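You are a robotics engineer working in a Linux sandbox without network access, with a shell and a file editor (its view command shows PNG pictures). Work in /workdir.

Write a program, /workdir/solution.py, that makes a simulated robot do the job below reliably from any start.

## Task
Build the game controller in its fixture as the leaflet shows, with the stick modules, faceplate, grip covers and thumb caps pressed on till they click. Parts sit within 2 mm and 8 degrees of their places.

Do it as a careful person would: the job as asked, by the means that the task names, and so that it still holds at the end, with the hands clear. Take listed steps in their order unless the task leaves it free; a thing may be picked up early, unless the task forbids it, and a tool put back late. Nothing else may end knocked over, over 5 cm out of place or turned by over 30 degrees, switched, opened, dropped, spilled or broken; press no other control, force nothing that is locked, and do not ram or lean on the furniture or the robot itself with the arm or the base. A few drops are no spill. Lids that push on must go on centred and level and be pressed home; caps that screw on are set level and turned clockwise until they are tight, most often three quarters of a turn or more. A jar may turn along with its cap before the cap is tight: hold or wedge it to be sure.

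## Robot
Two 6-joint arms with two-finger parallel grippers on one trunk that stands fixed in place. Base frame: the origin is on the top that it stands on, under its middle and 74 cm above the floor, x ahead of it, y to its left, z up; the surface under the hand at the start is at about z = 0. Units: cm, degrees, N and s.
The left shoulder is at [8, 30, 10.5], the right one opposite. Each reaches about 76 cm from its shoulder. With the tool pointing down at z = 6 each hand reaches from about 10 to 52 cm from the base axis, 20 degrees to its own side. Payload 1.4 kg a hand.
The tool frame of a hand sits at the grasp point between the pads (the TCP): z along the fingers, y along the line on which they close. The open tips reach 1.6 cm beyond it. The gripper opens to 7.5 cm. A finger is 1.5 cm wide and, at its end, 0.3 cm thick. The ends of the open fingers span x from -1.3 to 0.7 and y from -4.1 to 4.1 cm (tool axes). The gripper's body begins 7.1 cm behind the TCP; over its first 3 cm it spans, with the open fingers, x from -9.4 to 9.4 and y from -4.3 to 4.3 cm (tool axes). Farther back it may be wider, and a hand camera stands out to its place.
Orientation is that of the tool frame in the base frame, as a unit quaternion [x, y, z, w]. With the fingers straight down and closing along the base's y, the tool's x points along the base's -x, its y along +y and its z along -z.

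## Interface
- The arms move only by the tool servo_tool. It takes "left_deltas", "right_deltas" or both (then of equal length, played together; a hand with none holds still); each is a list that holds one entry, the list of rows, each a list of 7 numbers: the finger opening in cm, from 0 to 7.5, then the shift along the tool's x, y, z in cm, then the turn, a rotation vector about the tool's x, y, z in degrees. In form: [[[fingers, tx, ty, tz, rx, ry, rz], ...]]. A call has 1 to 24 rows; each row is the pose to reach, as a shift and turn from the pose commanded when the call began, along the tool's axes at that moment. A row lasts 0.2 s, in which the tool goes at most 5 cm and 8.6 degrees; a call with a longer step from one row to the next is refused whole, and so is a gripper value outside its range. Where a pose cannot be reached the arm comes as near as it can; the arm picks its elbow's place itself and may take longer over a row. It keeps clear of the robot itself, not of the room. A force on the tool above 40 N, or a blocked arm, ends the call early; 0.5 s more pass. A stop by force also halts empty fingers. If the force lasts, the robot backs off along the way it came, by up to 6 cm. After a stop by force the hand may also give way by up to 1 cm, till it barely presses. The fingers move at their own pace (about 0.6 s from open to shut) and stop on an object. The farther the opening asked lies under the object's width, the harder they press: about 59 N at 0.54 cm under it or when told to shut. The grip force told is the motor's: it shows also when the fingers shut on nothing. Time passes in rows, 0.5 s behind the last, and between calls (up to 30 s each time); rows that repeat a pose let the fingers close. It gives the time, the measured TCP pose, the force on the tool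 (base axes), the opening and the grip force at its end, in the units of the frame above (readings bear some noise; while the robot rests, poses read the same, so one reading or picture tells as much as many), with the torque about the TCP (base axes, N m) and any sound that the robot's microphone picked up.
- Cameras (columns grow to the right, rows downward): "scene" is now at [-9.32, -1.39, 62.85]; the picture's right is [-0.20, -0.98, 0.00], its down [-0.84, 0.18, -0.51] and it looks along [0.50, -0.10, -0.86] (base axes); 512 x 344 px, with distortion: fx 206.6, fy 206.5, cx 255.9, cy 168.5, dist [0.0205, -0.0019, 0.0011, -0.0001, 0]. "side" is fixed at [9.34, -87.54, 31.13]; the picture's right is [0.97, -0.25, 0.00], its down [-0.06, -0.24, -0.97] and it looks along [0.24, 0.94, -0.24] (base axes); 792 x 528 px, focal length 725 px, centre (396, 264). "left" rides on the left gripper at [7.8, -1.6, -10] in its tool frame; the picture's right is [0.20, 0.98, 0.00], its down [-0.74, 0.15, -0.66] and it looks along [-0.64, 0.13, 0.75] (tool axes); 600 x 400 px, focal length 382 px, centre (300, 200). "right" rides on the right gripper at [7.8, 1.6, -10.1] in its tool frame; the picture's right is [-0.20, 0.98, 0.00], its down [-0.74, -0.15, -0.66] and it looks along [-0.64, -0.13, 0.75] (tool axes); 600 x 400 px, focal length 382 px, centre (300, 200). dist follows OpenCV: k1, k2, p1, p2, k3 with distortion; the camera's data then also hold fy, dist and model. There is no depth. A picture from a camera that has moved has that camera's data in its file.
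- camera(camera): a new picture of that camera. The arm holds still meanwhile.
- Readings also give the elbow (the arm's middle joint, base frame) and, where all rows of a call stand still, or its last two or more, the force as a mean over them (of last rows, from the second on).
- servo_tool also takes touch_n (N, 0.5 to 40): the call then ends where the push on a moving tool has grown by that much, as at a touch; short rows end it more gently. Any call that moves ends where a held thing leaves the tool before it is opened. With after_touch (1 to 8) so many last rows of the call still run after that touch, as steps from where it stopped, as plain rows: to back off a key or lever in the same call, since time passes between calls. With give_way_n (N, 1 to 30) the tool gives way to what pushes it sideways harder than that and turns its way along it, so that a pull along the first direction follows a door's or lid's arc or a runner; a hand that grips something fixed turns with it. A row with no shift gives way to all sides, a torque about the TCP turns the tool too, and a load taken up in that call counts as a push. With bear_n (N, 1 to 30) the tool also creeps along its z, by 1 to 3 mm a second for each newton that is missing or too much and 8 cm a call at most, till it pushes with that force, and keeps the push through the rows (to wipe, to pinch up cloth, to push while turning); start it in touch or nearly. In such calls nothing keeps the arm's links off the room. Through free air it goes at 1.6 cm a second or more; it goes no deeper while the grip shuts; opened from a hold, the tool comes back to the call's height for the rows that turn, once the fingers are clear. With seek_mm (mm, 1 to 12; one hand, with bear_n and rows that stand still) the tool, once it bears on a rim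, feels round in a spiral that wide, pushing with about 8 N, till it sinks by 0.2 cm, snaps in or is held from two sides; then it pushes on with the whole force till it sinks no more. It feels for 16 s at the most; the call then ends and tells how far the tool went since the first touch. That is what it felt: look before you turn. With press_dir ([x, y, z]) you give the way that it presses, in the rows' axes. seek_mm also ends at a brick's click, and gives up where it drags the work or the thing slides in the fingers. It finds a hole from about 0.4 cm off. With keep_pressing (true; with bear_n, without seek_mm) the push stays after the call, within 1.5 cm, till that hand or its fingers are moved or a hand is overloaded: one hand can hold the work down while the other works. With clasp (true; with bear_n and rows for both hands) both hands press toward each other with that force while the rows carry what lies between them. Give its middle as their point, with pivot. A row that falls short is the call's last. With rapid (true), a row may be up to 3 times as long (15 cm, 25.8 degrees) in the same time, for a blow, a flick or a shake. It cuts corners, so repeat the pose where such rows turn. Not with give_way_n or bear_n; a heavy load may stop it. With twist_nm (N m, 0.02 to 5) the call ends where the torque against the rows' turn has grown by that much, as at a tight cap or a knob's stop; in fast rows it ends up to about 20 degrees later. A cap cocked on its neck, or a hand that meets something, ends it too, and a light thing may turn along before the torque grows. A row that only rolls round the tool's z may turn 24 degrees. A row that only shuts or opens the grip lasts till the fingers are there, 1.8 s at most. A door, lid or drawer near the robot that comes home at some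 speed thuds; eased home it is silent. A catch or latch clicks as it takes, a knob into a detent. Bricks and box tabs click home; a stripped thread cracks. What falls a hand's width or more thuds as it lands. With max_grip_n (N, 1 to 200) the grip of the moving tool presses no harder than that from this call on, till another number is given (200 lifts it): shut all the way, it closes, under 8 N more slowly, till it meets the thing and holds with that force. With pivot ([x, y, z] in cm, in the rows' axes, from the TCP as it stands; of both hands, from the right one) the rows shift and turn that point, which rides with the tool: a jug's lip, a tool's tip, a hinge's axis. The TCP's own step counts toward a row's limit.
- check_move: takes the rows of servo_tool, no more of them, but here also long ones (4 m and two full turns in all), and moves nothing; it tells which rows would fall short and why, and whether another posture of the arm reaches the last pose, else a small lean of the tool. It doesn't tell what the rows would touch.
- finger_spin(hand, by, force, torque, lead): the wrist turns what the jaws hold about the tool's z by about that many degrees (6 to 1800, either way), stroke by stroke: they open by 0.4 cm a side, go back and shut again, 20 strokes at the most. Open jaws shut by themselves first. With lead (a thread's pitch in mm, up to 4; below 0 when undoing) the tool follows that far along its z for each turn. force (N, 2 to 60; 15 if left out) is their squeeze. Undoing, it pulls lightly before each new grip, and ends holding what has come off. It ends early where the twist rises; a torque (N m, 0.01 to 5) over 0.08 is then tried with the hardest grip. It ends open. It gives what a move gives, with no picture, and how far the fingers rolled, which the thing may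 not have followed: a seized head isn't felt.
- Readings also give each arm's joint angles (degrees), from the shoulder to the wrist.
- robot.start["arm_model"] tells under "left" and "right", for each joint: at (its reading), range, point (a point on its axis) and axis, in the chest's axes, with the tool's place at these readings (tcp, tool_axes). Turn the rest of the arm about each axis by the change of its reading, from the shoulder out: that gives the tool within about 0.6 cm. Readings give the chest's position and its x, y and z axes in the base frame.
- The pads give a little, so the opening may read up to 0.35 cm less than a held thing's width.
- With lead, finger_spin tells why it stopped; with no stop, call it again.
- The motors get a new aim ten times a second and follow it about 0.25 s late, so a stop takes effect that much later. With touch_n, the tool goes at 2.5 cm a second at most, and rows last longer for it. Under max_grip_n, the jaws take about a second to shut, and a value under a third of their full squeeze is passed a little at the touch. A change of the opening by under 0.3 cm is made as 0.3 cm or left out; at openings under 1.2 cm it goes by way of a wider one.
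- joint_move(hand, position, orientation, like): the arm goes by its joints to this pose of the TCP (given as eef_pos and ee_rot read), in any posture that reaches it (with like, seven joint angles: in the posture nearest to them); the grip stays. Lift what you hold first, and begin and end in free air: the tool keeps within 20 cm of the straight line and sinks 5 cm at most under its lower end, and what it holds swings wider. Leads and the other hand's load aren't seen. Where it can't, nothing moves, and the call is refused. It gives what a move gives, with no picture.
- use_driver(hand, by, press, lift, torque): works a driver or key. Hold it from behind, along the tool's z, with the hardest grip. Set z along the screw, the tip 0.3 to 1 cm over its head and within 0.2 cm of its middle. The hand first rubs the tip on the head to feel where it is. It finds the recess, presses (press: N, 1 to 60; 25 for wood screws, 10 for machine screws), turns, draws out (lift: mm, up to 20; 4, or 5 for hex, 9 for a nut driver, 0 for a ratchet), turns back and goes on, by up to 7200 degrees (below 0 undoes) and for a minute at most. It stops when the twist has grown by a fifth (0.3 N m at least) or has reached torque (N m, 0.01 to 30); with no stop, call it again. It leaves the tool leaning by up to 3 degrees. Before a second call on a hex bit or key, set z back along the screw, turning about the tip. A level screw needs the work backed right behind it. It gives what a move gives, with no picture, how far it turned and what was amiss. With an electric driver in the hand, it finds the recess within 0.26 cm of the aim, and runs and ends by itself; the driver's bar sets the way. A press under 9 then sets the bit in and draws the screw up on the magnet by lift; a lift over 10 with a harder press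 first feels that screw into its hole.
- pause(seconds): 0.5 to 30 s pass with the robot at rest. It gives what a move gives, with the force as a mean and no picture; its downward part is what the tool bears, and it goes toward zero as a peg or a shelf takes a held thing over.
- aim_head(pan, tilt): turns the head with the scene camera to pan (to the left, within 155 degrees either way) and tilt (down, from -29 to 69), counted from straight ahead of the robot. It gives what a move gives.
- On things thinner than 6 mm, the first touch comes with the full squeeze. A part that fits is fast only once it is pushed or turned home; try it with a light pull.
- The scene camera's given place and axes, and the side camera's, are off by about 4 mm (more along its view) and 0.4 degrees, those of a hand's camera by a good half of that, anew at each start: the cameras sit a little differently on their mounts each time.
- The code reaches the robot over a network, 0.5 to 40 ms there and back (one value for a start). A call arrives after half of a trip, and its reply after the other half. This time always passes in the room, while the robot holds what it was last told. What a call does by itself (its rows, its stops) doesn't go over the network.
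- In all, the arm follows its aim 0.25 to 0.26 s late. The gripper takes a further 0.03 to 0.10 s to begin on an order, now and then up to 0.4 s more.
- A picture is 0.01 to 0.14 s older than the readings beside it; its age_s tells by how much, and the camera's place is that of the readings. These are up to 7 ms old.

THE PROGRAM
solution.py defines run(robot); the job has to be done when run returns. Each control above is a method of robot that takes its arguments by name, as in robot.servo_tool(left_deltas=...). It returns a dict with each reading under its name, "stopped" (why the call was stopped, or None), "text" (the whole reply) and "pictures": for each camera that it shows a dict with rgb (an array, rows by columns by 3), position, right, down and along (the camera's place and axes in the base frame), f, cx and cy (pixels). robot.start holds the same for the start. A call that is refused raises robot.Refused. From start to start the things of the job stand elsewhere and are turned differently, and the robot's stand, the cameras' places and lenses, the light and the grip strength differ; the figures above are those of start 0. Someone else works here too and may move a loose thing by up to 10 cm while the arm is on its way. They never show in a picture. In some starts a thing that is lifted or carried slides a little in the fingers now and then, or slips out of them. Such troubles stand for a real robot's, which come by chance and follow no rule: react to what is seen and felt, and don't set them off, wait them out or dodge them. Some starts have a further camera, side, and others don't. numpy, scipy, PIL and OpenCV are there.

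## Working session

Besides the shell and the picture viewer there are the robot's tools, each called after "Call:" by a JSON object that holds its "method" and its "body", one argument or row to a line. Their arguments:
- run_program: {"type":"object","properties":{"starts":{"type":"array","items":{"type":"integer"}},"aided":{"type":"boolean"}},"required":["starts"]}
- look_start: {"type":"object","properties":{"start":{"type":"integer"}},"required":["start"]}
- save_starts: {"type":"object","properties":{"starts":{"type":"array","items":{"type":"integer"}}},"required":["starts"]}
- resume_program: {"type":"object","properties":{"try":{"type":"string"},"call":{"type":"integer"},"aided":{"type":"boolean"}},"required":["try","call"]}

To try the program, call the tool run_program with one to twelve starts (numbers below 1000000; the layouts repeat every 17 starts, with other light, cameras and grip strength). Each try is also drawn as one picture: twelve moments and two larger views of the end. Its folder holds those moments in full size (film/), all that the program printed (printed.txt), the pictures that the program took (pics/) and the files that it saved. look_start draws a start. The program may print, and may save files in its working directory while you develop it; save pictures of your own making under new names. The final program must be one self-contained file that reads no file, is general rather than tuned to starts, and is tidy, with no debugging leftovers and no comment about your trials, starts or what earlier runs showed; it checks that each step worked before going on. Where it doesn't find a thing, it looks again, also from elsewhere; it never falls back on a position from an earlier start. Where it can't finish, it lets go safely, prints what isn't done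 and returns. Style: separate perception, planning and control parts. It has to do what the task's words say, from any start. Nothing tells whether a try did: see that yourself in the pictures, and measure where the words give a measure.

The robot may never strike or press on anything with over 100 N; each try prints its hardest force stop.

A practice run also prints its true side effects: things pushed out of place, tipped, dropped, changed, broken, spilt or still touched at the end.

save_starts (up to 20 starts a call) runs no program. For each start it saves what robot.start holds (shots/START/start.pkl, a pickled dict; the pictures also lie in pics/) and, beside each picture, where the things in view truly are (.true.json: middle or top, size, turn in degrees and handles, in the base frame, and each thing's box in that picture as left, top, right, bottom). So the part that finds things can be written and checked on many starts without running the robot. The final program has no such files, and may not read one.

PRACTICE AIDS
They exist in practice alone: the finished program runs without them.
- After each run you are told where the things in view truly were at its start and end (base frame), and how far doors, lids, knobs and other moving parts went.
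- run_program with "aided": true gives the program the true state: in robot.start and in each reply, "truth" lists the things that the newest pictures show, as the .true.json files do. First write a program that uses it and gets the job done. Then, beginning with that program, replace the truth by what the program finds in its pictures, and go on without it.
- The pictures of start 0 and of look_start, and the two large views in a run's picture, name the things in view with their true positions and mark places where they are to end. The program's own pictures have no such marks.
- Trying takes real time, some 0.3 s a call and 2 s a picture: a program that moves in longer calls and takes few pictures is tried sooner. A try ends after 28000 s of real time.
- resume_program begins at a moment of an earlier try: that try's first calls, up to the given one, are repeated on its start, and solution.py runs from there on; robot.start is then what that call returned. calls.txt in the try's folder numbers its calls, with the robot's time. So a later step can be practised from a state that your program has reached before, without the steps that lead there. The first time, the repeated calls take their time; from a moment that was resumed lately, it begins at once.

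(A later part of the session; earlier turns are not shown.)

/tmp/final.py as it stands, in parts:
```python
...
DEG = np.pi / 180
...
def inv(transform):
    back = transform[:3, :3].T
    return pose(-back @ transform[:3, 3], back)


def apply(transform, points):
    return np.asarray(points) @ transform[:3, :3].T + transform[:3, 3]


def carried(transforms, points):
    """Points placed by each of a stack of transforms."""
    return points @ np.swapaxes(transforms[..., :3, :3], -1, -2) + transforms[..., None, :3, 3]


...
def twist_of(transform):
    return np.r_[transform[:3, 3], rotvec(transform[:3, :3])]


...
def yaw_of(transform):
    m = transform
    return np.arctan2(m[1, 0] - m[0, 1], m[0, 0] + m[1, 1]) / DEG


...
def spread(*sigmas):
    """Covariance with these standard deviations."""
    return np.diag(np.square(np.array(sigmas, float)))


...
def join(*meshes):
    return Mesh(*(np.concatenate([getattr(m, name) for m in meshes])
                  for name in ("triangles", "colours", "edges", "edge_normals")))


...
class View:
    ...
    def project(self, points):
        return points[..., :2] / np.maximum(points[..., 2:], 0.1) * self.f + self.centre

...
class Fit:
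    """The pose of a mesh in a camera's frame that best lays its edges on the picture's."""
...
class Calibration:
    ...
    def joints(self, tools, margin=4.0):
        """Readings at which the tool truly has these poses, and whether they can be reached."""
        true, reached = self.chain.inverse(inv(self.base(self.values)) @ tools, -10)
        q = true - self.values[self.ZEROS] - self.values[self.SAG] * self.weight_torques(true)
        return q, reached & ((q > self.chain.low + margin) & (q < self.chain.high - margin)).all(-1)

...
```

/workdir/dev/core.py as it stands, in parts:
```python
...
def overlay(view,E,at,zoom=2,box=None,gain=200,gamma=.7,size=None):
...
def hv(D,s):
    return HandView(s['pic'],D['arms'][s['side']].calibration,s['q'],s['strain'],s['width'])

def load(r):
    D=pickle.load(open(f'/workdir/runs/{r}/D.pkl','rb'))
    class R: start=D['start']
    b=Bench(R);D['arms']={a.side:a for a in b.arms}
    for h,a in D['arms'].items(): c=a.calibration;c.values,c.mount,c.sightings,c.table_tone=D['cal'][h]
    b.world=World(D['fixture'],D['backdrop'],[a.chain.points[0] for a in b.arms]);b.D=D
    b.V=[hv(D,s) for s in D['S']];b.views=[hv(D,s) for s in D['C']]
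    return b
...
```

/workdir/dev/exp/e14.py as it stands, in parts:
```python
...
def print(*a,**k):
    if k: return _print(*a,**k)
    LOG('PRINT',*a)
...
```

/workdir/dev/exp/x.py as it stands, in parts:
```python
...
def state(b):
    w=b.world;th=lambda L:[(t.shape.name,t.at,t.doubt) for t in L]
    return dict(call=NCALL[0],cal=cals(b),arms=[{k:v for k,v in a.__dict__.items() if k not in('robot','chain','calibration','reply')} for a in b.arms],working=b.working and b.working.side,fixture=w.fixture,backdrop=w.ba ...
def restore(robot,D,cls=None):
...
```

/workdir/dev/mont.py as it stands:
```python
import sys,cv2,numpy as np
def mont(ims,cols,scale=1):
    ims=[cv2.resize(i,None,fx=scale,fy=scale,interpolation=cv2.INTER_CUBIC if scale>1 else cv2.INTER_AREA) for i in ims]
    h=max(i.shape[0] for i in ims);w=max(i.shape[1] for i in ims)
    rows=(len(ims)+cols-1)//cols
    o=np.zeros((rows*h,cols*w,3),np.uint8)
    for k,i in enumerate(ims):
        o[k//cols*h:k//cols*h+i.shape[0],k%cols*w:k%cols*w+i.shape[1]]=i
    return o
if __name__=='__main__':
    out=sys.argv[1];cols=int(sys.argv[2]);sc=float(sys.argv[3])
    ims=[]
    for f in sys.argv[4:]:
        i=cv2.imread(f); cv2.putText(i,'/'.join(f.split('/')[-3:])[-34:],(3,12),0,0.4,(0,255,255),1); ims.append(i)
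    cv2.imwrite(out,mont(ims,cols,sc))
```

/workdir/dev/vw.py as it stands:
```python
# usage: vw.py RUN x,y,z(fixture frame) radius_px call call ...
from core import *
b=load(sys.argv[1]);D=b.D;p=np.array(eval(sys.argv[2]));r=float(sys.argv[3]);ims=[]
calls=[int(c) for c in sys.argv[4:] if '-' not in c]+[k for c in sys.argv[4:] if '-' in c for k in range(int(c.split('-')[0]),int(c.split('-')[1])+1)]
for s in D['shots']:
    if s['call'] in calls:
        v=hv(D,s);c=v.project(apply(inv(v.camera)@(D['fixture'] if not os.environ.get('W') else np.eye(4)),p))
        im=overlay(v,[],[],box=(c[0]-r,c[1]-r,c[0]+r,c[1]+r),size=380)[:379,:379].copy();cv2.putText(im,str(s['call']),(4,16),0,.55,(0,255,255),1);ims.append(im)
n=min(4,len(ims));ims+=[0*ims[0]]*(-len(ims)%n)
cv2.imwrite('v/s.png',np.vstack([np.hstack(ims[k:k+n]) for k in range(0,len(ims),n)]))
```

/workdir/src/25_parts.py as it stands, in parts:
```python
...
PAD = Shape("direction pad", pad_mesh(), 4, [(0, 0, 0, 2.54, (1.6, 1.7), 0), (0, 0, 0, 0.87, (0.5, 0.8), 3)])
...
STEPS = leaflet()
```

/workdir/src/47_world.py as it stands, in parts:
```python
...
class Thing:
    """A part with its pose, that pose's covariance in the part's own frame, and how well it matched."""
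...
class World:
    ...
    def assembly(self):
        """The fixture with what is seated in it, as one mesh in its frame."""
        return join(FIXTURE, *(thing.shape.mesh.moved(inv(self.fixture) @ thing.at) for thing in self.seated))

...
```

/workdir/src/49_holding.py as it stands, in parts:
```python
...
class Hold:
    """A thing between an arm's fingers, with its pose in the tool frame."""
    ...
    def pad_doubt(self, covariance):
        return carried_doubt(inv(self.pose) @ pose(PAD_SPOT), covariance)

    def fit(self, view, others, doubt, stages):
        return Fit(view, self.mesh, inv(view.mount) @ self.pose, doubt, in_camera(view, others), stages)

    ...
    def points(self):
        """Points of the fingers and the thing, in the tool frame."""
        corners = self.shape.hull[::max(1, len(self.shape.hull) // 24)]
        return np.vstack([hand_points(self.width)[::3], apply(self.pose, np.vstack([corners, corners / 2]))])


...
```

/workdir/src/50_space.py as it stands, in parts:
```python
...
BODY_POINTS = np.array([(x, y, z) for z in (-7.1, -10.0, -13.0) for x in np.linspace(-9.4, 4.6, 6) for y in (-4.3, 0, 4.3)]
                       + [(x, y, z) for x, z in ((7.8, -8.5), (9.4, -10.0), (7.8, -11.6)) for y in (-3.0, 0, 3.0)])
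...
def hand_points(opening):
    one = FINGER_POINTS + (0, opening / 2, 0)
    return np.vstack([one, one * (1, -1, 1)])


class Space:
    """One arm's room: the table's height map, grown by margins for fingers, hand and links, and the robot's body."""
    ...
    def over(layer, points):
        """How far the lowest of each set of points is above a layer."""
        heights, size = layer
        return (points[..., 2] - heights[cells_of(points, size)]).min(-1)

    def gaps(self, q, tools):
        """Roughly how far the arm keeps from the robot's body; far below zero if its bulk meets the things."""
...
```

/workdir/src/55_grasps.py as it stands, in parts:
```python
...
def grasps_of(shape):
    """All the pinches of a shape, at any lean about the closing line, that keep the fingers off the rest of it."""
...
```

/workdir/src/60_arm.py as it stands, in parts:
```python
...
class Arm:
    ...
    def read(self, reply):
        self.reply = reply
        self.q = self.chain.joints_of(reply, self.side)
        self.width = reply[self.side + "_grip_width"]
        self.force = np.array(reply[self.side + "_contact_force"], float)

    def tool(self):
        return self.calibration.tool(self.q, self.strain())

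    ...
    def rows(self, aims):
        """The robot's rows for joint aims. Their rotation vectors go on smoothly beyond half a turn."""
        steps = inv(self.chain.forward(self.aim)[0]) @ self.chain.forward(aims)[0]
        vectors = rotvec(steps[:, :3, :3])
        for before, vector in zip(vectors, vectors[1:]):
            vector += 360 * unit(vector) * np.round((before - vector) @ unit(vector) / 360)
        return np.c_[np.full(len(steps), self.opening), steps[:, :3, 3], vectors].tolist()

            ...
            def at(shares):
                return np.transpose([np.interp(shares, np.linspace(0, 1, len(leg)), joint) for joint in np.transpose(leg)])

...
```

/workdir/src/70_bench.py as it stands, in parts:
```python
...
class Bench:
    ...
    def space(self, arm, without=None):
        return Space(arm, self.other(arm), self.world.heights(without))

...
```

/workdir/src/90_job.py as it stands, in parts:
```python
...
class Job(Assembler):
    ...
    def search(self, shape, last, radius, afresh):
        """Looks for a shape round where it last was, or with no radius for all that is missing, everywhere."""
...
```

View /workdir/runs/027_start44/film.png

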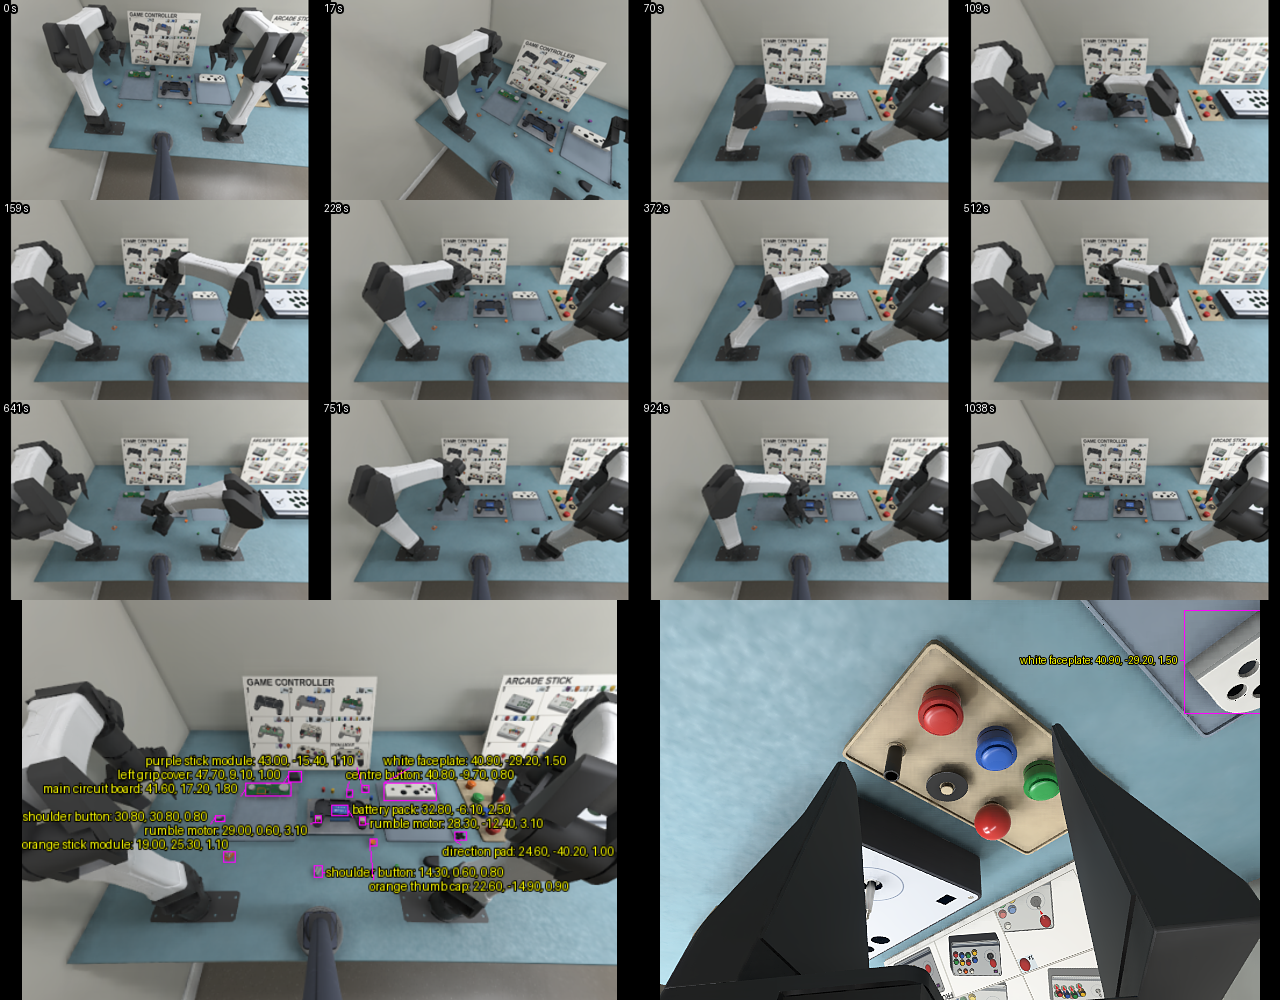

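View /workdir/dev/v/s.png

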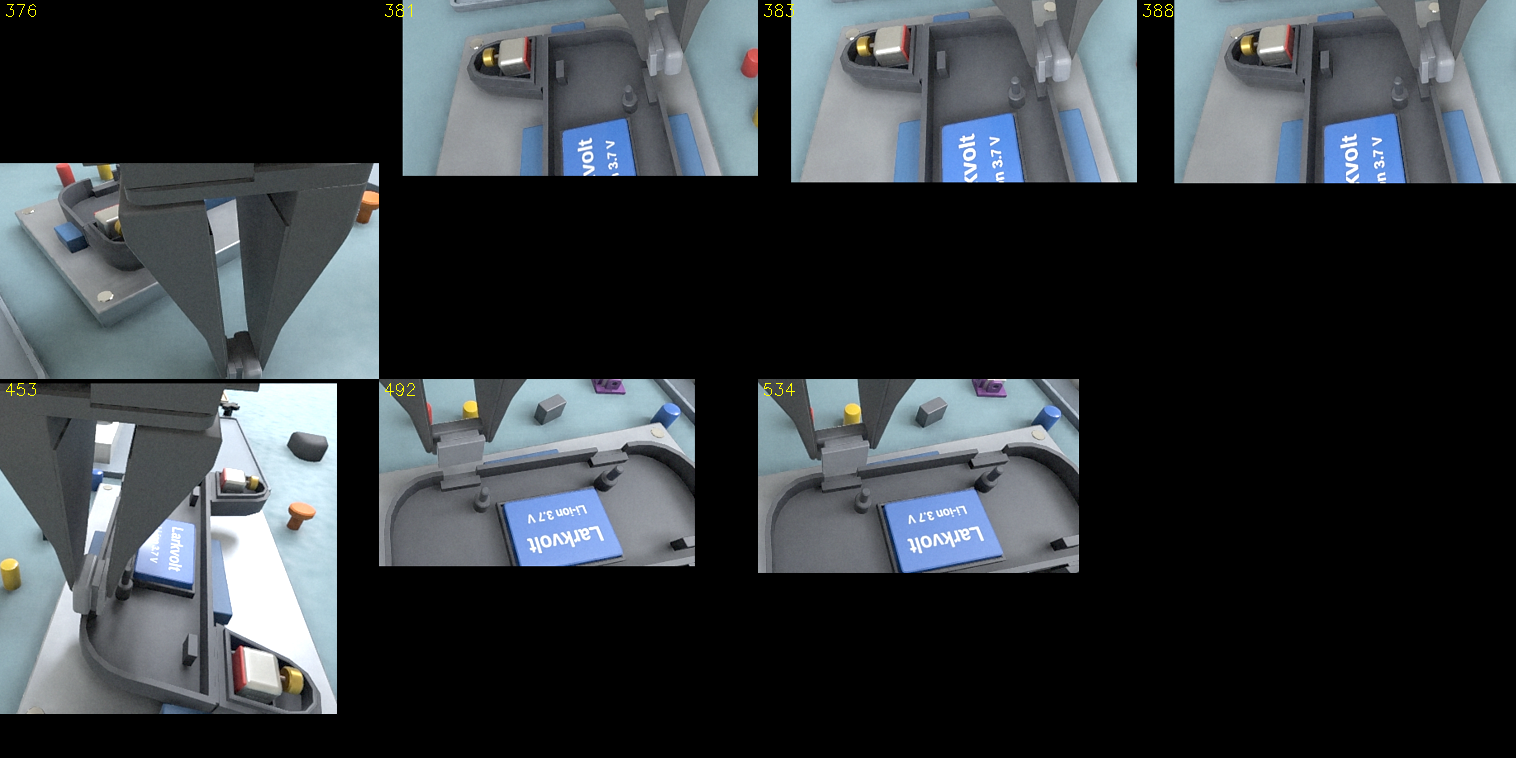

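```bash
cd /workdir/dev; cat > t0.py <<'EOF'
from core import *
b=load('027_start44');D=b.D;ims=[]
for c,p,r in ((432,(4.6,4,3),45),(429,(4.6,4,3),45),(405,(4.6,3.4,2.8),30),(447,(4.6,4.6,2.8),35),(492,(4.6,-4,2.8),40),(534,(4.6,4,3.8),45)):
    s=[s for s in D['shots'] if s['call']==c][0];v=hv(D,s);c=v.project(apply(inv(v.camera)@D['fixture'],p))
    im=overlay(v,[],[],box=(c[0]-r,c[1]-r,c[0]+r,c[1]+r),size=500,gain=190,gamma=.9)[:499,:499];ims.append(im)
cv2.imwrite('v/s.png',np.vstack([np.hstack(ims[:3]),np.hstack(ims[3:])]))
EOF
python3 t0.py
```

```text
(no output)
```

View /workdir/dev/v/s.png

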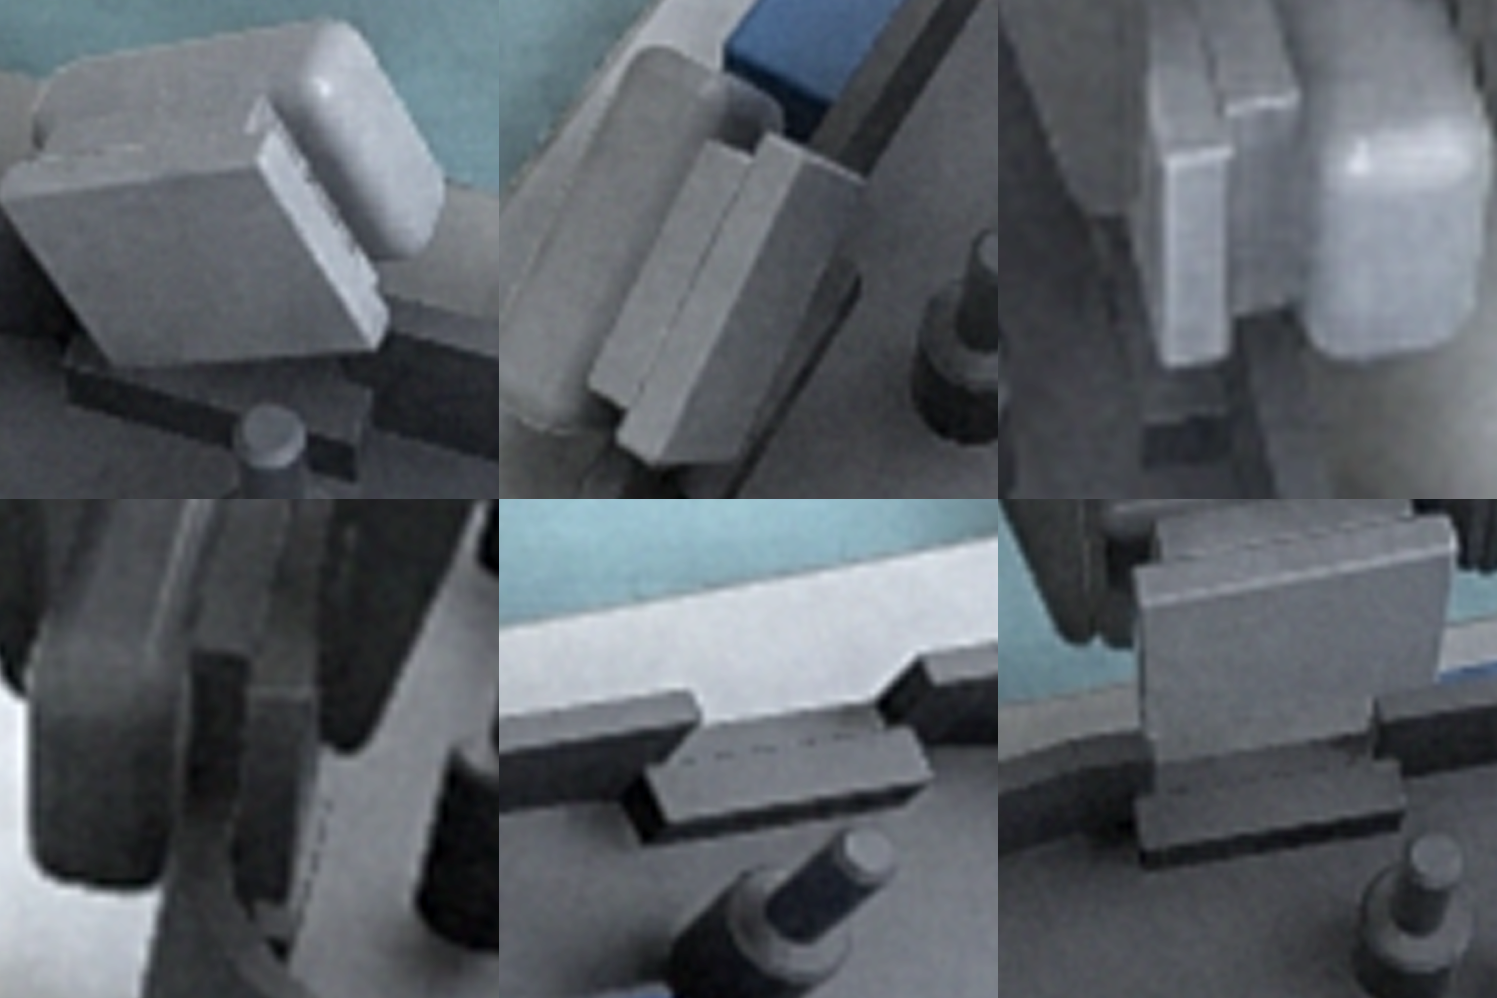

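```bash
cd /workdir/dev; cat > t3.py <<'EOF'
from core import *
import re,core
sh={s.shape.name:s.shape for s in STEPS}
for r in sys.argv[1:]:
  for r in sorted(glob.glob(f'/workdir/runs/{r}*/D.pkl')):
    r=r.split('/')[-2];b=load(r);D=b.D;w=b.world;k=0
    for l in open(f'/workdir/runs/{r}/log.txt'):
        if '=====' in l: k=int(l.split()[2])
        m=re.search(r'(\d+) LOWERED \[(.*?)\] (.*)',l)
        if not m or STEPS[k].clicks: continue
        off=np.array(m[2].split(),float);st=STEPS[k]
        if off[2]<st.release+.28: continue
        c=int(m[1]);H=[h for h in D['holds'] if h['call']==c][0];s=[s for s in D['shots'] if s['call']==c][0];v=hv(D,s)
        w.seated=[Thing(sh[n],at) for n,at in H['seated']]
        h=Hold.__new__(Hold);h.shape=st.shape;h.mesh=st.shape.mesh;h.pose=H['usual'];others=[(w.assembly(),H['fixture'])]
        least=spread(0.01,0.01,0.01,0.2,0.2,0.2);still=h.fit(v,others,h.pad_doubt(least),Fit.FINE[1:])
        up=np.r_[0.25*v.tool[2,:3]*(1,0,1),0,0,0]
        o=[]
        for stg in (Fit.FINE,Fit.WIDE):
            f=h.fit(v,others,h.pad_doubt(least+spread(.1,0,.1,0,6,0)+np.outer(up,up)),stg);o.append((round(f.support-still.support,2),twist_of(inv(still.at)@f.at).round(2).tolist()))
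        print(r[-7:],c,st.shape.name[:6],off[:3],round(still.support,2),max(o))
EOF
python3 t3.py 026_start51 027 | cut -c1-150
```

```text
start51 360 should [-0.05 -0.03  0.55] 0.57 (0.02, [-0.0, 0.02, -0.02, 0.88, 0.01, -0.0])
start51 570 should [ 0.   -0.16  1.43] 0.57 (0.01, [-0.01, -0.0, 0.02, 0.01, -0.26, -0.0])
start51 613 should [-0.25  0.02  1.4 ] 0.7 (0.02, [-0.02, -0.0, 0.02, -0.01, 0.19, 0.0])
start51 656 should [-0.19  0.02  1.39] 0.68 (0.03, [-0.02, -0.0, 0.02, -0.01, 0.3, -0.0])
start51 740 should [-0.07 -0.09  1.56] 0.51 (-0.0, [0.0, 0.05, -0.04, 0.78, 0.0, 0.0])
start51 783 should [-0.35 -0.3   1.57] 0.59 (-0.02, [0.0, 0.02, -0.01, 0.57, -0.0, 0.0])
start51 826 should [-0.34 -0.29  1.58] 0.58 (-0.02, [0.0, 0.02, -0.02, 0.63, -0.0, 0.01])
start51 930 should [-0.06  0.06  1.52] 0.39 (0.01, [0.0, -0.02, -0.02, -1.32, 0.02, 0.01])
start51 973 should [-0.33  0.27  1.53] 0.39 (0.02, [-0.0, 0.02, 0.03, -0.73, 0.0, -0.0])
start51 1018 should [-0.32  0.26  1.52] 0.42 (0.03, [0.0, 0.01, 0.02, -1.0, 0.01, -0.0])
start51 1108 should [-0.29 -0.14  1.53] 0.54 (0.06, [-0.03, 0.0, 0.06, -0.0, -1.28, -0.01])
start51 1151 should [-0.44 -0.33  1.56] 0.6 (0.06, [-0.05, 0.0, 0.08, -0.0, -1.07, -0.02])
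start51 1194 should [-0.39 -0.33  1.57] 0.62 (0.06, [-0.05, 0.0, 0.08, -0.0, -0.95, -0.01])
start51 1276 should [-0.02 -0.25  1.57] 0.41 (0.03, [-0.0, 0.04, -0.01, 1.82, 0.01, 0.0])
start51 1321 should [-0.28 -0.25  1.56] 0.31 (0.02, [-0.0, -0.01, -0.03, 1.26, 0.0, 0.0])
start51 1366 should [-0.26 -0.3   1.56] 0.32 (0.01, [-0.0, -0.03, -0.03, 0.88, 0.0, 0.0])
start43 850 yellow [0.01 0.09 1.27] 0.79 (-0.04, [-0.0, 0.0, -0.01, 0.41, 0.0, -0.0])
start43 926 green  [0.02 0.03 1.08] 0.59 (0.11, [0.0, 0.01, 0.01, 0.64, 0.0, 0.0])
start43 1142 centre [-0.05  0.04  1.07] 0.48 (0.04, [0.0, 0.04, -0.0, 2.28, -0.0, -0.01])
start44 405 should [-0.02 -0.04  0.58] 0.64 (0.03, [-0.0, -0.01, 0.02, 0.8, -0.0, -0.0])
start45 494 should [ 0.06 -0.2   0.55] 0.6 (0.04, [-0.0, 0.02, -0.01, 0.79, 0.0, -0.0])
start45 1114 blue f [-0.01 -0.04  1.07] 0.54 (0.18, [-0.0, 0.06, 0.02, 3.03, -0.0, -0.0])
start46 969 red fa [-0.01 -0.03  1.05] 0.54 (0.01, [0.0, 0.02, -0.03, 1.66, -0.0, -0.0])
start47 625 circui [-0.04 -0.2   1.1 ] 0.8 (0.01, [-0.0, 0.01, 0.02, 0.09, 0.0, 0.01])
start47 1397 red fa [-0.11  0.23  1.23] 0.56 (0.04, [0.0, 0.04, -0.01, 1.76, -0.0, -0.0])
start47 1442 red fa [ 0.03 -0.    1.04] 0.58 (0.03, [0.0, 0.04, -0.0, 1.95, -0.01, -0.0])
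start47 1566 direct [-0.   -0.11  1.06] 0.67 (0.04, [-0.0, -0.06, -0.02, -1.08, 0.0, 0.01])
start50 494 should [-0.16 -0.07  0.73] 0.68 (0.03, [0.0, -0.01, -0.01, 0.69, -0.0, 0.0])
start50 639 circui [-0.1   0.16  1.08] 0.8 (0.05, [-0.0, 0.03, 0.03, -0.07, 0.04, -0.01])
start50 1100 green  [-0.01 -0.01  1.05] 0.61 (0.08, [0.0, 0.01, -0.0, 0.67, 0.0, -0.0])
start57 425 should [-0.25 -0.23  0.74] 0.88 (0.02, [-0.02, 0.0, 0.04, 0.01, -0.36, -0.01])
```

```bash
cd /workdir/runs; grep -v "trim\|track" 027_start50/log.txt | cut -c1-210 | awk '/===== 0/,/===== 3/' | grep -v "follow\|hold\|grip\|MISHAP\|PRINT"| head -44;  grep -v "trim\|track" 027_start50/log.txt | cut -c1-210 | awk '/===== 16/,0' | grep -v "MISHAP\|PRINT" | head -24
```

```text
149 ===== 0 rumble motor
156   >> right hand would fall short: row 19, 20, 21, 22, 23, 24 (row 19: the arm would meet the robot's body; short by 0.4 cm and 4.0 degrees; no clear posture reaches the last pose from here; it does with the
156 would miss [19, 20, 21, 22, 23, 24]
156 TROUBLE the right arm has no free way
157   >> right hand would fall short: row 21, 22, 23, 24 (row 21: the arm would meet the robot's body; short by 0.3 cm and 4.0 degrees; no clear posture reaches the last pose from here; it does with the tool tu
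157 would miss [21, 22, 23, 24]
157 TROUBLE the right arm has no free way
158   >> right hand would fall short: row 16, 17, 18, 19, 20, 21, 22, 23, 24 (row 16: the arm would meet the robot's body; short by 0.3 cm and 6.0 degrees; no clear posture reaches the last pose from here; it d
158 would miss [16, 17, 18, 19, 20, 21, 22, 23, 24]
158 TROUBLE the right arm has no free way
161 inspect 0.65 [-0.    0.03  0.01] 0.0
165   >> left hand would fall short: row 16, 18, 20, 22, 24 (row 16: the arm would meet the robot's body; short by 1.9 cm and 0.0 degrees; no clear posture reaches the last pose from here)
165 MOVE left 5.1 [10.87 15.62  0.73] pitch 0 w 1.6 gap 1.1 inf 
166   >> right hand would fall short: row 14, 16, 17, 19, 21, 23, 24 (row 14: the arm would meet the robot's body; short by 0.3 cm and 0.0 degrees; no clear posture reaches the last pose from here; it does with
166 MOVE right 5.1 [10.87 15.62  0.73] pitch 0 w 1.6 gap 2.5 inf 
167   >> left hand would fall short: row 9, 10, 11, 12, 13, 14, 15, 16, 17, 18, 19, 20, 21, 22, 23, 24 (row 9: the arm would meet the robot's body; short by 0.8 cm and 3.0 degrees; no clear posture reaches the 
167 MOVE left 8.9 [10.87 15.62  0.73] pitch -20 w 1.6 gap 2.0 inf 
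168   >> left hand would fall short: row 16, 18, 22, 24 (row 16: the arm would meet the robot's body; short by 1.8 cm and 0.0 degrees; no clear posture reaches the last pose from here; it does with the tool tur
168 MOVE left 9.0 [10.87 15.62  0.73] pitch 0 w 2.09 gap -0.3 inf 
169   >> right hand would fall short: row 11, 12, 13, 14, 15, 16, 17, 18, 19, 20, 21, 22, 23, 24 (row 11: the arm would meet the robot's body; short by 5.4 cm and 4.0 degrees; no clear posture reaches the last 
169 MOVE right 9.4 [10.87 15.62  0.73] pitch 20 w 1.6 gap 2.5 inf 
170 MOVE right 9.4 [10.87 15.62  0.73] pitch 10 w 2.09 gap 1.4 0 
201 LOWERED [-0.04 -0.02  0.22 -0.72  0.51 -0.16] 0.43
205 CHECK 0.81 0.71 [-0.02  0.    0.02 -0.58 -0.33 -1.18] [0.81]
205 ===== 1 rumble motor
213 inspect 0.72 [-0.14  0.16  0.01] 0.1
214 MOVE left 9.8 [19.99 25.03  0.74] pitch -20 w 1.6 gap -0.4 0 
215   >> left hand would fall short: row 12, 13, 14, 15, 16, 17, 18, 19 (row 12: the arm would meet the robot's body; short by 0.3 cm and 9.0 degrees; another posture of the arm reaches the last pose)
215 would miss [12, 13, 14, 15, 16, 17, 18, 19]
216   >> left hand would fall short: row 14, 15, 16, 17, 18, 19, 20, 21, 22, 23, 24 (row 14: the arm would meet the robot's body; short by 0.4 cm and 7.0 degrees; another posture of the arm reaches the last pos
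216 would miss [14, 15, 16, 17, 18, 19, 20, 21, 22, 23, 24]
216 TROUBLE the left arm has no free way
222   >> left hand would fall short: row 8, 9, 10, 11, 12, 13, 14, 15, 16, 17, 18, 19, 20, 21, 22, 23, 24 (row 8: the arm would meet the robot's body; short by 0.0 cm and 5.0 degrees; another posture of the arm
222 would miss [8, 9, 10, 11, 12, 13, 14, 15, 16, 17, 18, 19, 20, 21, 22, 23, 24]
222 TROUBLE the left arm has no free way
225 inspect 0.79 [-0.11  0.01  0.01] 0.2
226 MOVE left 10.7 [19.88 25.04  0.75] pitch -20 w 1.6 gap 1.5 0 [15.28 -0.23]
267 inspect 0.63 [-0.05 -0.01 -0.  ] 0.0
267 MOVE right 1.8 [14.9  -0.24  0.73] pitch -10 w 1.6 gap 5.8 0 
288 LOWERED [-0.04 -0.02  0.24 -0.29  0.9   0.31] 0.43
292 CHECK 0.81 0.75 [-0.01 -0.03  0.02  0.33 -1.45  0.17] [0.81]
292 ===== 2 battery pack
300 inspect 0.83 [-0.03  0.03  0.  ] 0.0
300 MOVE left 5.1 [31.1  13.58  0.88] pitch 10 w 4.6 gap 15.1 0 
1291 ===== 16 direction pad
1292   >> right hand would fall short: row 21, 22, 23, 24 (row 21: the arm would meet the robot's body; short by 0.4 cm and 2.0 degrees; no clear posture reaches the last pose from here; it does with the tool t
1292 would miss [21, 22, 23, 24]
1292 TROUBLE the right arm has no free way
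1293   >> right hand would fall short: row 21, 22, 23, 24 (row 21: the arm would meet the robot's body; short by 0.7 cm and 1.0 degrees; no clear posture reaches the last pose from here)
1293 would miss [21, 22, 23, 24]
1293 TROUBLE the right arm has no free way
1299 inspect 0.81 [-0.06  0.05  0.01] 0.0
1300   >> right hand would fall short: row 13, 14, 15, 16, 18, 19, 20, 21, 22, 24 (row 13: the arm would meet the robot's body; short by 1.1 cm and 2.0 degrees; no clear posture reaches the last pose from here)
1300 MOVE right 11.4 [ 12.96 -23.38   1.33] pitch -30 w 2.54 gap -0.7 inf [15.25  8.75]
1303   >> left hand would fall short: row 13, 14, 16, 17, 19, 20, 21, 22, 23, 24 (row 13: the arm would meet the other arm; short by 1.5 cm and 2.0 degrees; no clear posture reaches the last pose from here)
1303 MOVE left 14.4 [ 12.96 -23.38   1.33] pitch 30 w 2.54 gap -0.2 inf 
1304   >> left hand would fall short: row 14, 15, 16, 17, 19, 20, 21, 22, 23, 24 (row 14: the arm would meet the robot's body; short by 0.8 cm and 1.0 degrees; no clear posture reaches the last pose from here)
1304 MOVE left 20.6 [ 12.96 -23.38   1.33] pitch 45 w 2.54 gap 0.2 inf [19.75 -6.25]
1304 TROUBLE no way was found to take the direction pad
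1310 inspect 0.77 [-0.   -0.01  0.  ] 0.1
1311   >> right hand would fall short: row 12, 13, 14, 15, 16, 18, 19, 20, 21, 22, 24 (row 12: the arm would meet the robot's body; short by 0.3 cm and 1.0 degrees; no clear posture reaches the last pose from h
1311 MOVE right 11.4 [ 12.96 -23.39   1.33] pitch -30 w 2.54 gap -0.7 inf [15.25  8.75]
1314   >> left hand would fall short: row 13, 14, 16, 17, 19, 20, 21, 22, 23, 24 (row 13: the arm would meet the other arm; short by 1.5 cm and 2.0 degrees; no clear posture reaches the last pose from here)
1314 MOVE left 14.4 [ 12.96 -23.39   1.33] pitch 30 w 2.54 gap -0.3 inf 
1315   >> left hand would fall short: row 14, 15, 16, 17, 19, 20, 21, 22, 23, 24 (row 14: the arm would meet the robot's body; short by 0.8 cm and 1.0 degrees; no clear posture reaches the last pose from here)
1315 MOVE left 20.6 [ 12.96 -23.39   1.33] pitch 45 w 2.54 gap 0.2 inf [19.75 -6.25]
1315 TROUBLE no way was found to take the direction pad
1321 inspect 0.78 [-0.    0.06 -0.02] 0.0
```

```bash
cd /workdir/dev; cat > rs.py <<'EOF'
from core import *
exec(open('/workdir/dev/exp/x.py').read().split('def state(b)')[1].join(['def state(b)','']));NCALL=[0]
def at_state(r,k):
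    class R: pass
    return restore(R,pickle.load(open(f'/workdir/runs/{r}/state{k}.pkl','rb')),Job)
EOF
cat > t0.py <<'EOF'
from rs import *
b=at_state('027_start50',16);st=STEPS[16];th=next(t for t in b.world.loose if t.shape is st.shape)
print(th.middle,yaw_of(th.at),[(t.shape.name,t.middle) for t in b.world.loose],b.arms[1].chain.low,b.arms[1].chain.high,b.arms[1].chain.points[0],b.arms[1].park)
G=grasps_of(PAD)
for arm in b.arms:
    sp=b.space(arm,th);rows=[]
    for t,turn in enumerate(th.at@PAD.turns):
        T=turn@G.tools;ok=(T[:,2,2]<-.5)&(G.costs<.3);T=T[ok];W=G.widths[ok]
        q,re_=arm.calibration.joints(T,3.0)
        for k in np.flatnonzero(re_):
            body=sp.over(sp.near,carried(T[k],BODY_POINTS));pts=apply(T[k],hand_points(W[k]+.5))
            s2=Space.__new__(Space);s2.__dict__.update(sp.__dict__);s2.near=(0*sp.near[0]-9,.5);s2.far=(0*sp.near[0]-9,.5)
            rows.append((round(float(s2.gaps(q[k],T[k])),1),t,round(np.arcsin(-T[k,2,0])/DEG),round(float(body),1),round(float(sp.over(sp.close,pts)),1),q[k].round().tolist()))
    print(arm.side);[print(r) for r in sorted(rows)[::-1][:14:2]]
EOF
python3 t0.py; sed -n '/^def pad_mesh/,/^def /p' ../src/20_models.py; grep -n "FINGER_SECTIONS =" -A4 ../src/*.py
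```

```text
[ 13.026 -23.43    1.324] 49.71889506203286 [('purple thumb cap', array([21.477, -1.9  ,  1.11 ])), ('orange thumb cap', array([ 18.957, -23.505,   1.121])), ('direction pad', array([ 13.026, -23.43 ,   1.324]))] [-148.  -88.    2.  -88.    2. -118.] [173. 118. 175.  88. 178. 118.] [  6.   -30.01   6.42] [-40.  -5. 100.  80.  90.   0.]
left
(0.7, 3, 60, -2.0, 1.1, [72.0, 36.0, 94.0, 2.0, 42.0, -40.0])
(0.4, 3, 50, 0.6, 1.1, [75.0, 38.0, 84.0, 19.0, 50.0, -45.0])
(0.2, 3, 45, 1.9, 1.2, [76.0, 40.0, 78.0, 27.0, 54.0, -46.0])
(0.1, 3, 40, 3.1, 1.2, [78.0, 42.0, 71.0, 35.0, 58.0, -47.0])
(-0.1, 3, 35, 5.3, 1.2, [79.0, 45.0, 64.0, 42.0, 62.0, -48.0])
(-0.3, 3, 30, 6.3, 1.2, [80.0, 49.0, 55.0, 50.0, 66.0, -48.0])
(-2.4, 0, 50, 1.8, 1.1, [94.0, 37.0, 85.0, 18.0, 127.0, 40.0])
right
(1.7, 1, -60, -2.2, -1.9, [47.0, 40.0, 118.0, 84.0, 90.0, -4.0])
(1.2, 1, -50, -0.2, -0.1, [47.0, 30.0, 122.0, 79.0, 90.0, -4.0])
(0.8, 1, -45, 1.0, 0.9, [47.0, 25.0, 125.0, 77.0, 90.0, -4.0])
(0.4, 1, -40, 2.1, 1.2, [47.0, 20.0, 127.0, 75.0, 90.0, -4.0])
(0.3, 0, -50, -0.8, -0.4, [-12.0, 20.0, 139.0, 70.0, 67.0, 18.0])
(-0.1, 1, -35, 3.2, 1.2, [47.0, 14.0, 129.0, 73.0, 90.0, -4.0])
(-0.2, 0, -45, 0.3, 0.7, [-11.0, 14.0, 141.0, 69.0, 68.0, 20.0])
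def pad_mesh():
    black, arm, stem, under = (28, 29, 27), rect(*both(1.268), *both(0.425)), 0.433, 1.479
    cross = np.vstack([apply(flat(yaw=yaw), np.c_[[arm[1], arm[2], arm[2, [1, 1]]], np.zeros(3)])[:, :2] for yaw in range(0, 360, 90)])
    return join(prism(rect(*both(stem), *both(stem)), 0, under, black), prism(cross, under, 1.930, black))


def centre_mesh():
../src/20_models.py:12:FINGER_SECTIONS = np.array([
../src/20_models.py-13-    (-7.6, -9.3, 0.61, 0.45, 2.55), (-5.2, -7.64, 0.61, 0.33, 2.43), (-3.3, -4.88, 0.6, 0.215, 1.64),
../src/20_models.py-14-    (-1.19, -3.0, 0.594, 0.085, 0.758), (0.86, -1.15, 0.565, -0.01, 0.41), (TIP, -0.51, 0.55, 0.01, 0.28)])
../src/20_models.py-15-FINGERTIPS = np.c_[rect(-0.51, 0.55, -0.28, 0.28), np.full(4, TIP + 0.15)]
../src/20_models.py-16-ONE_FINGER = loft([(rect(*sides), z) for z, *sides in FINGER_SECTIONS], FINGER)
```

```bash
cd /workdir/runs; grep -v "trim\|track" 027_start50/log.txt | cut -c1-170 | awk '/===== 2/,/===== 3/' | grep -v "follow\|MISHAP\|PRINT"| head -24;  grep -v "trim\|track" 027_start50/log.txt | cut -c1-170 | awk '/===== 6/,/===== 7/' | grep -v "MISHAP\|PRINT" | head -14; grep -v "trim\|track" 027_start57/log.txt | cut -c1-130 | awk '/===== 17/,/===== 18/' | grep -v "MISHAP\|PRINT\|follow" | head -50
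```

```text
292 ===== 2 battery pack
300 inspect 0.83 [-0.03  0.03  0.  ] 0.0
300 MOVE left 5.1 [31.1  13.58  0.88] pitch 10 w 4.6 gap 15.1 0 
309 grip 4.5 4.6 28.0
310 hold 0.93 [ 0.05  0.01 -0.01  0.16 -1.05 -0.19]
311 TROUBLE the battery pack can't be brought there as it is held
332 inspect 0.8 [ 0.06  0.11 -0.11] 0.1
332 MOVE left 9.1 [31.16 13.87  0.86] pitch 10 w 4.6 gap 14.8 0 
340 grip 4.5 4.6 27.4
341 hold 0.94 [-0.03  0.01  0.07  0.11 -1.63  0.07]
342 TROUBLE the battery pack can't be brought there as it is held
363 inspect 0.79 [-0.03  0.01 -0.07] 0.0
363 MOVE left 9.7 [31.08 13.74  0.87] pitch -10 w 3.0 gap 11.2 0 [15.25  4.25]
375 grip 2.92 3.0 28.3
376 hold 0.91 [ 0.01  0.01  0.02  0.08 -0.88  0.09]
397 inspect 0.84 [ 0.19 -0.09 -0.16] 0.2
397 MOVE right 3.2 [15.23  4.23  0.47] pitch 0 w 4.6 gap 6.4 0 
405 grip 4.52 4.6 27.6
406 hold 0.92 [ 0.06 -0.   -0.05 -0.08 -2.1  -0.11]
422 LOWERED [-0.06 -0.03  0.24 -0.59  0.94  0.06] 0.48
426 CHECK 0.97 0.76 [ 0.01  0.03 -0.01 -0.07  0.37 -0.07] [0.97]
426 ===== 3 shoulder button
680 ===== 6 orange stick module
686 inspect 0.02 [1.39 0.24 0.9 ] 180.0
701 SEARCHED 13 [array([19.21, 18.55,  0.61])] []
709 inspect 0.82 [-0.09  0.05  0.22] 0.2
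710 MOVE left 4.2 [19.12 18.6   0.83] pitch 10 w 1.58 gap 3.3 0 
713 follow 0.75 [ 0.04 -0.14 -1.92 -0.39 -0.6  -0.44]
716 follow 0.73 [ 0.26 -0.28 -0.36 -0.65 -1.18 -0.38]
723 grip 0.28 1.58 29.9
724 hold 0.81 [-0.07  0.13  0.38 -0.05 -1.17 -1.03]
724 TROUBLE the fingers missed the orange stick module
732 inspect 0.77 [ 0.02  0.01 -0.17] 0.1
733 MOVE left 7.1 [19.26 18.6   0.62] pitch 10 w 1.58 gap 0.7 0 
734   >> left hand would fall short: row 14, 15, 16, 17, 18, 19, 20, 21, 22, 23, 24 (row 14: the arm would meet the robot's body; short by 0.1 cm and 3.0 degrees; another
734 would miss [14, 15, 16, 17, 18, 19, 20, 21, 22, 23, 24]
1179 ===== 17 orange thumb cap
1186 inspect 0.93 [-0.01 -0.13 -0.01] 0.0
1186 MOVE right 4.1 [ 33.96 -32.74   1.1 ] pitch -30 w 1.77 gap 11.5 0 
1201 grip 1.57 1.77 2.0
1202 hold 0.79 [-0.04  0.01  0.29  0.02  0.47 -0.12]
1217 SLID 0.66 0.8 -0.01 [-0.   -0.01  0.22 -0.39  0.   -0.  ]
1217 SLID 0.66 0.8 0.0 [-0.   -0.01  0.22 -0.57  0.   -0.  ]
1249 LOWERED [0.   0.34 0.23 0.7  1.08 0.13] 0.7
1251 SLID 0.66 0.81 0.13 [ 0.    0.    0.08  0.65 -0.   -0.  ]
1278 SLID 0.38 0.55 0.14 [ 0.    0.06 -0.1   3.77 -0.01 -0.  ]
1278 SLID 0.38 0.55 0.18 [ 0.    0.06 -0.13  3.64 -0.01 -0.  ]
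1278 LOWERED [-0.05  0.85 -0.06  6.45  2.02  2.42] 0.7
1300 LOWERED [-0.1   0.3  -0.13  1.09  1.17  0.95] 0.7
1301 TROUBLE the orange thumb cap does not go in
1305 SLID 0.35 0.44 0.22 [ 0.   -0.06 -0.18  1.56 -0.   -0.  ]
1305 SLID 0.35 0.44 0.25 [ 0.    0.04 -0.15  4.51 -0.01 -0.  ]
1323 inspect 0.84 [ 0.41 -0.15  0.48] 72.8
1323 MOVE left 8.3 [22.05 -4.94  0.77] pitch 38 w 1.77 gap 6.1 0 
1337 grip 1.57 1.77 1.9
1338 hold 0.74 [-0.21 -0.01  0.17  0.01  0.19 -0.  ]
1345 SLID 0.62 0.75 -0.04 [ 0.   -0.02  0.15 -0.29  0.   -0.  ]
1389 LOWERED [-0.06  0.16  0.09  2.16  1.49  0.78] 0.7
1406 LOWERED [-0.07  0.16  0.1   2.04  2.04  2.46] 0.7
1442 LOWERED [-0.07  0.15  0.1   0.98  1.26  5.72] 0.7
1443 TROUBLE the orange thumb cap does not go in
1474 inspect 0.82 [ 0.39  0.06 -0.2 ] 72.9
1474 MOVE left 15.2 [23.36  5.39  0.77] pitch -13 w 1.77 gap 14.9 0 [15.25 -0.25]
1488 grip 1.6 1.77 1.2
1489 hold 0.51 [-0.18  0.    0.02 -0.08 -0.6   0.11]
1494 SLID 0.49 0.59 0.2 [ 0.    0.    0.03 -1.7  -0.    0.  ]
1509 inspect 0.92 [0.06 0.42 0.17] 0.0
1509 MOVE left 1.0 [15.23 -0.22  1.13] pitch -10 w 1.77 gap 6.0 0 
1516 grip 1.57 1.77 1.4
1517 hold 0.8 [ 0.01 -0.02  0.03  0.06  0.1   0.05]
1533 SLID 0.59 0.68 0.28 [-0.    0.05  0.11 -0.38  0.   -0.  ]
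1533 SLID 0.59 0.69 0.3 [-0.    0.06  0.14 -0.41  0.   -0.  ]
1566 LOWERED [-0.    0.13  0.13  0.01 -2.2   1.45] 0.7
1570 CHECK 0.85 0.97 [ 0.   -0.    0.04  0.01  0.11  0.1 ] [0.85 0.72]
1581 PUSH [-0.11 -0.12  0.17]
1582   >> heard: snap
1582 press 12 [ 0.5  1.  12. ]
1583 PUSHED True [-0.08  0.02  0.08]
1584 ===== 18 purple thumb cap
```

```bash
cd /workdir/runs; for r in 025* 026* 027*; do for k in 17 18; do awk -v k=$k -v r=${r:9} '/=====/{on=($3==k)} on&&/MOVE/{mv=$3" p"$(NF>0?0:0)} on&&/MOVE/{match($0,/pitch -?[0-9]+/);mv=substr($3,1,1) substr($0,RSTART+6,RLENGTH-6)} on&&/ grip /{g=$3"/"$5} on&&/LOWERED/{s=$0;sub(/.*\[/,"",s);sub(/\].*/,"",s);split(s,a," ");o=o" ["a[1]" "a[2]" "a[3]"]"} on&&/snap/{o=o" snap"} on&&/PUSH /{o=o" push"} END{if(o)print r,k,mv,g,o}' $r/log.txt; done; done | cut -c1-170; cd ../dev; python3 vw.py 027_start57 "0.74,2.1,4.5" 60 1217 1240-1251 1270-1278 1380-1389 1560-1570
```

```text
42 17 l-10 1.43/3.6  [0. 0.03 -0.04] snap
42 18 r-20 1.61/1.4  [-0.02 0.04 0.04] push snap
52 17 r10 1.58/1.2  [0.02 -0.02 -0.03] push snap
52 18 r-30 1.61/0.8  [-0.01 0.07 0.29] push snap
56 17 r-10 1.59/0.9  [-0.03 0.03 -0.04] push snap
56 18 r10 1.46/3.0  [-0.03 -0.01 0.09] push snap
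37 17 l-10 1.6/0.7  [-0.03 0.04 0.01] push snap
37 18 l1 1.6/1.7  [-0.02 0.06 -0.06] push snap
38 17 l-10 1.43/3.6  [-0.02 0.05 -0.06] push snap
38 18 r-20 1.56/1.4  [-0.02 -0.04 0.2] push snap
40 17 r-30 1.59/1.1  [-0.05 0.01 0.13] push snap
40 18 r-10 1.58/1.3  [-0.07 -0. -0.04] push snap
41 17 r-10 1.58/1.6  [0.01 0.09 -0.07] push snap
41 18 r-1 1.62/1.0  [-0.05 0.03 0.05] push snap
43 17 r-10 1.56/1.5  [-0.02 0.05 -0.01] push snap
43 18 r-10 1.39/3.9  [-0.02 0.07 0.07] push snap
45 17 r-10 1.58/1.8  [0.02 0.07 0.16] push snap
45 18 r-10 1.55/1.5  [-0.02 0.02 -0.03] push snap
46 17 r-10 1.58/1.5  [0.01 0.08 0.04] push snap
46 18 r0 1.58/1.1  [-0.01 0.04 0.04] push snap
47 17 l-10 1.6/1.8  [0.06 0.04 0.02] push snap
47 18 r-10 1.4/3.5  [-0.06 -0.02 -0.1] push snap
49 17 l-10 1.49/3.2  [-0.03 0.05 -0.06] push snap
49 18 l-10 1.62/1.6  [0.07 0.07 -0.] push snap
57 17 l-10 1.57/1.4  [0. 0.34 0.23] [-0.05 0.85 -0.06] [-0.1 0.3 -0.13] [-0.06 0.16 0.09] [-0.07 0.16 0.1] [-0.07 0.15 0.1] [-0. 0.13 0.13] push snap
57 18 r-10 1.57/1.8  [-0.05 -0.02 0.08] push snap
```

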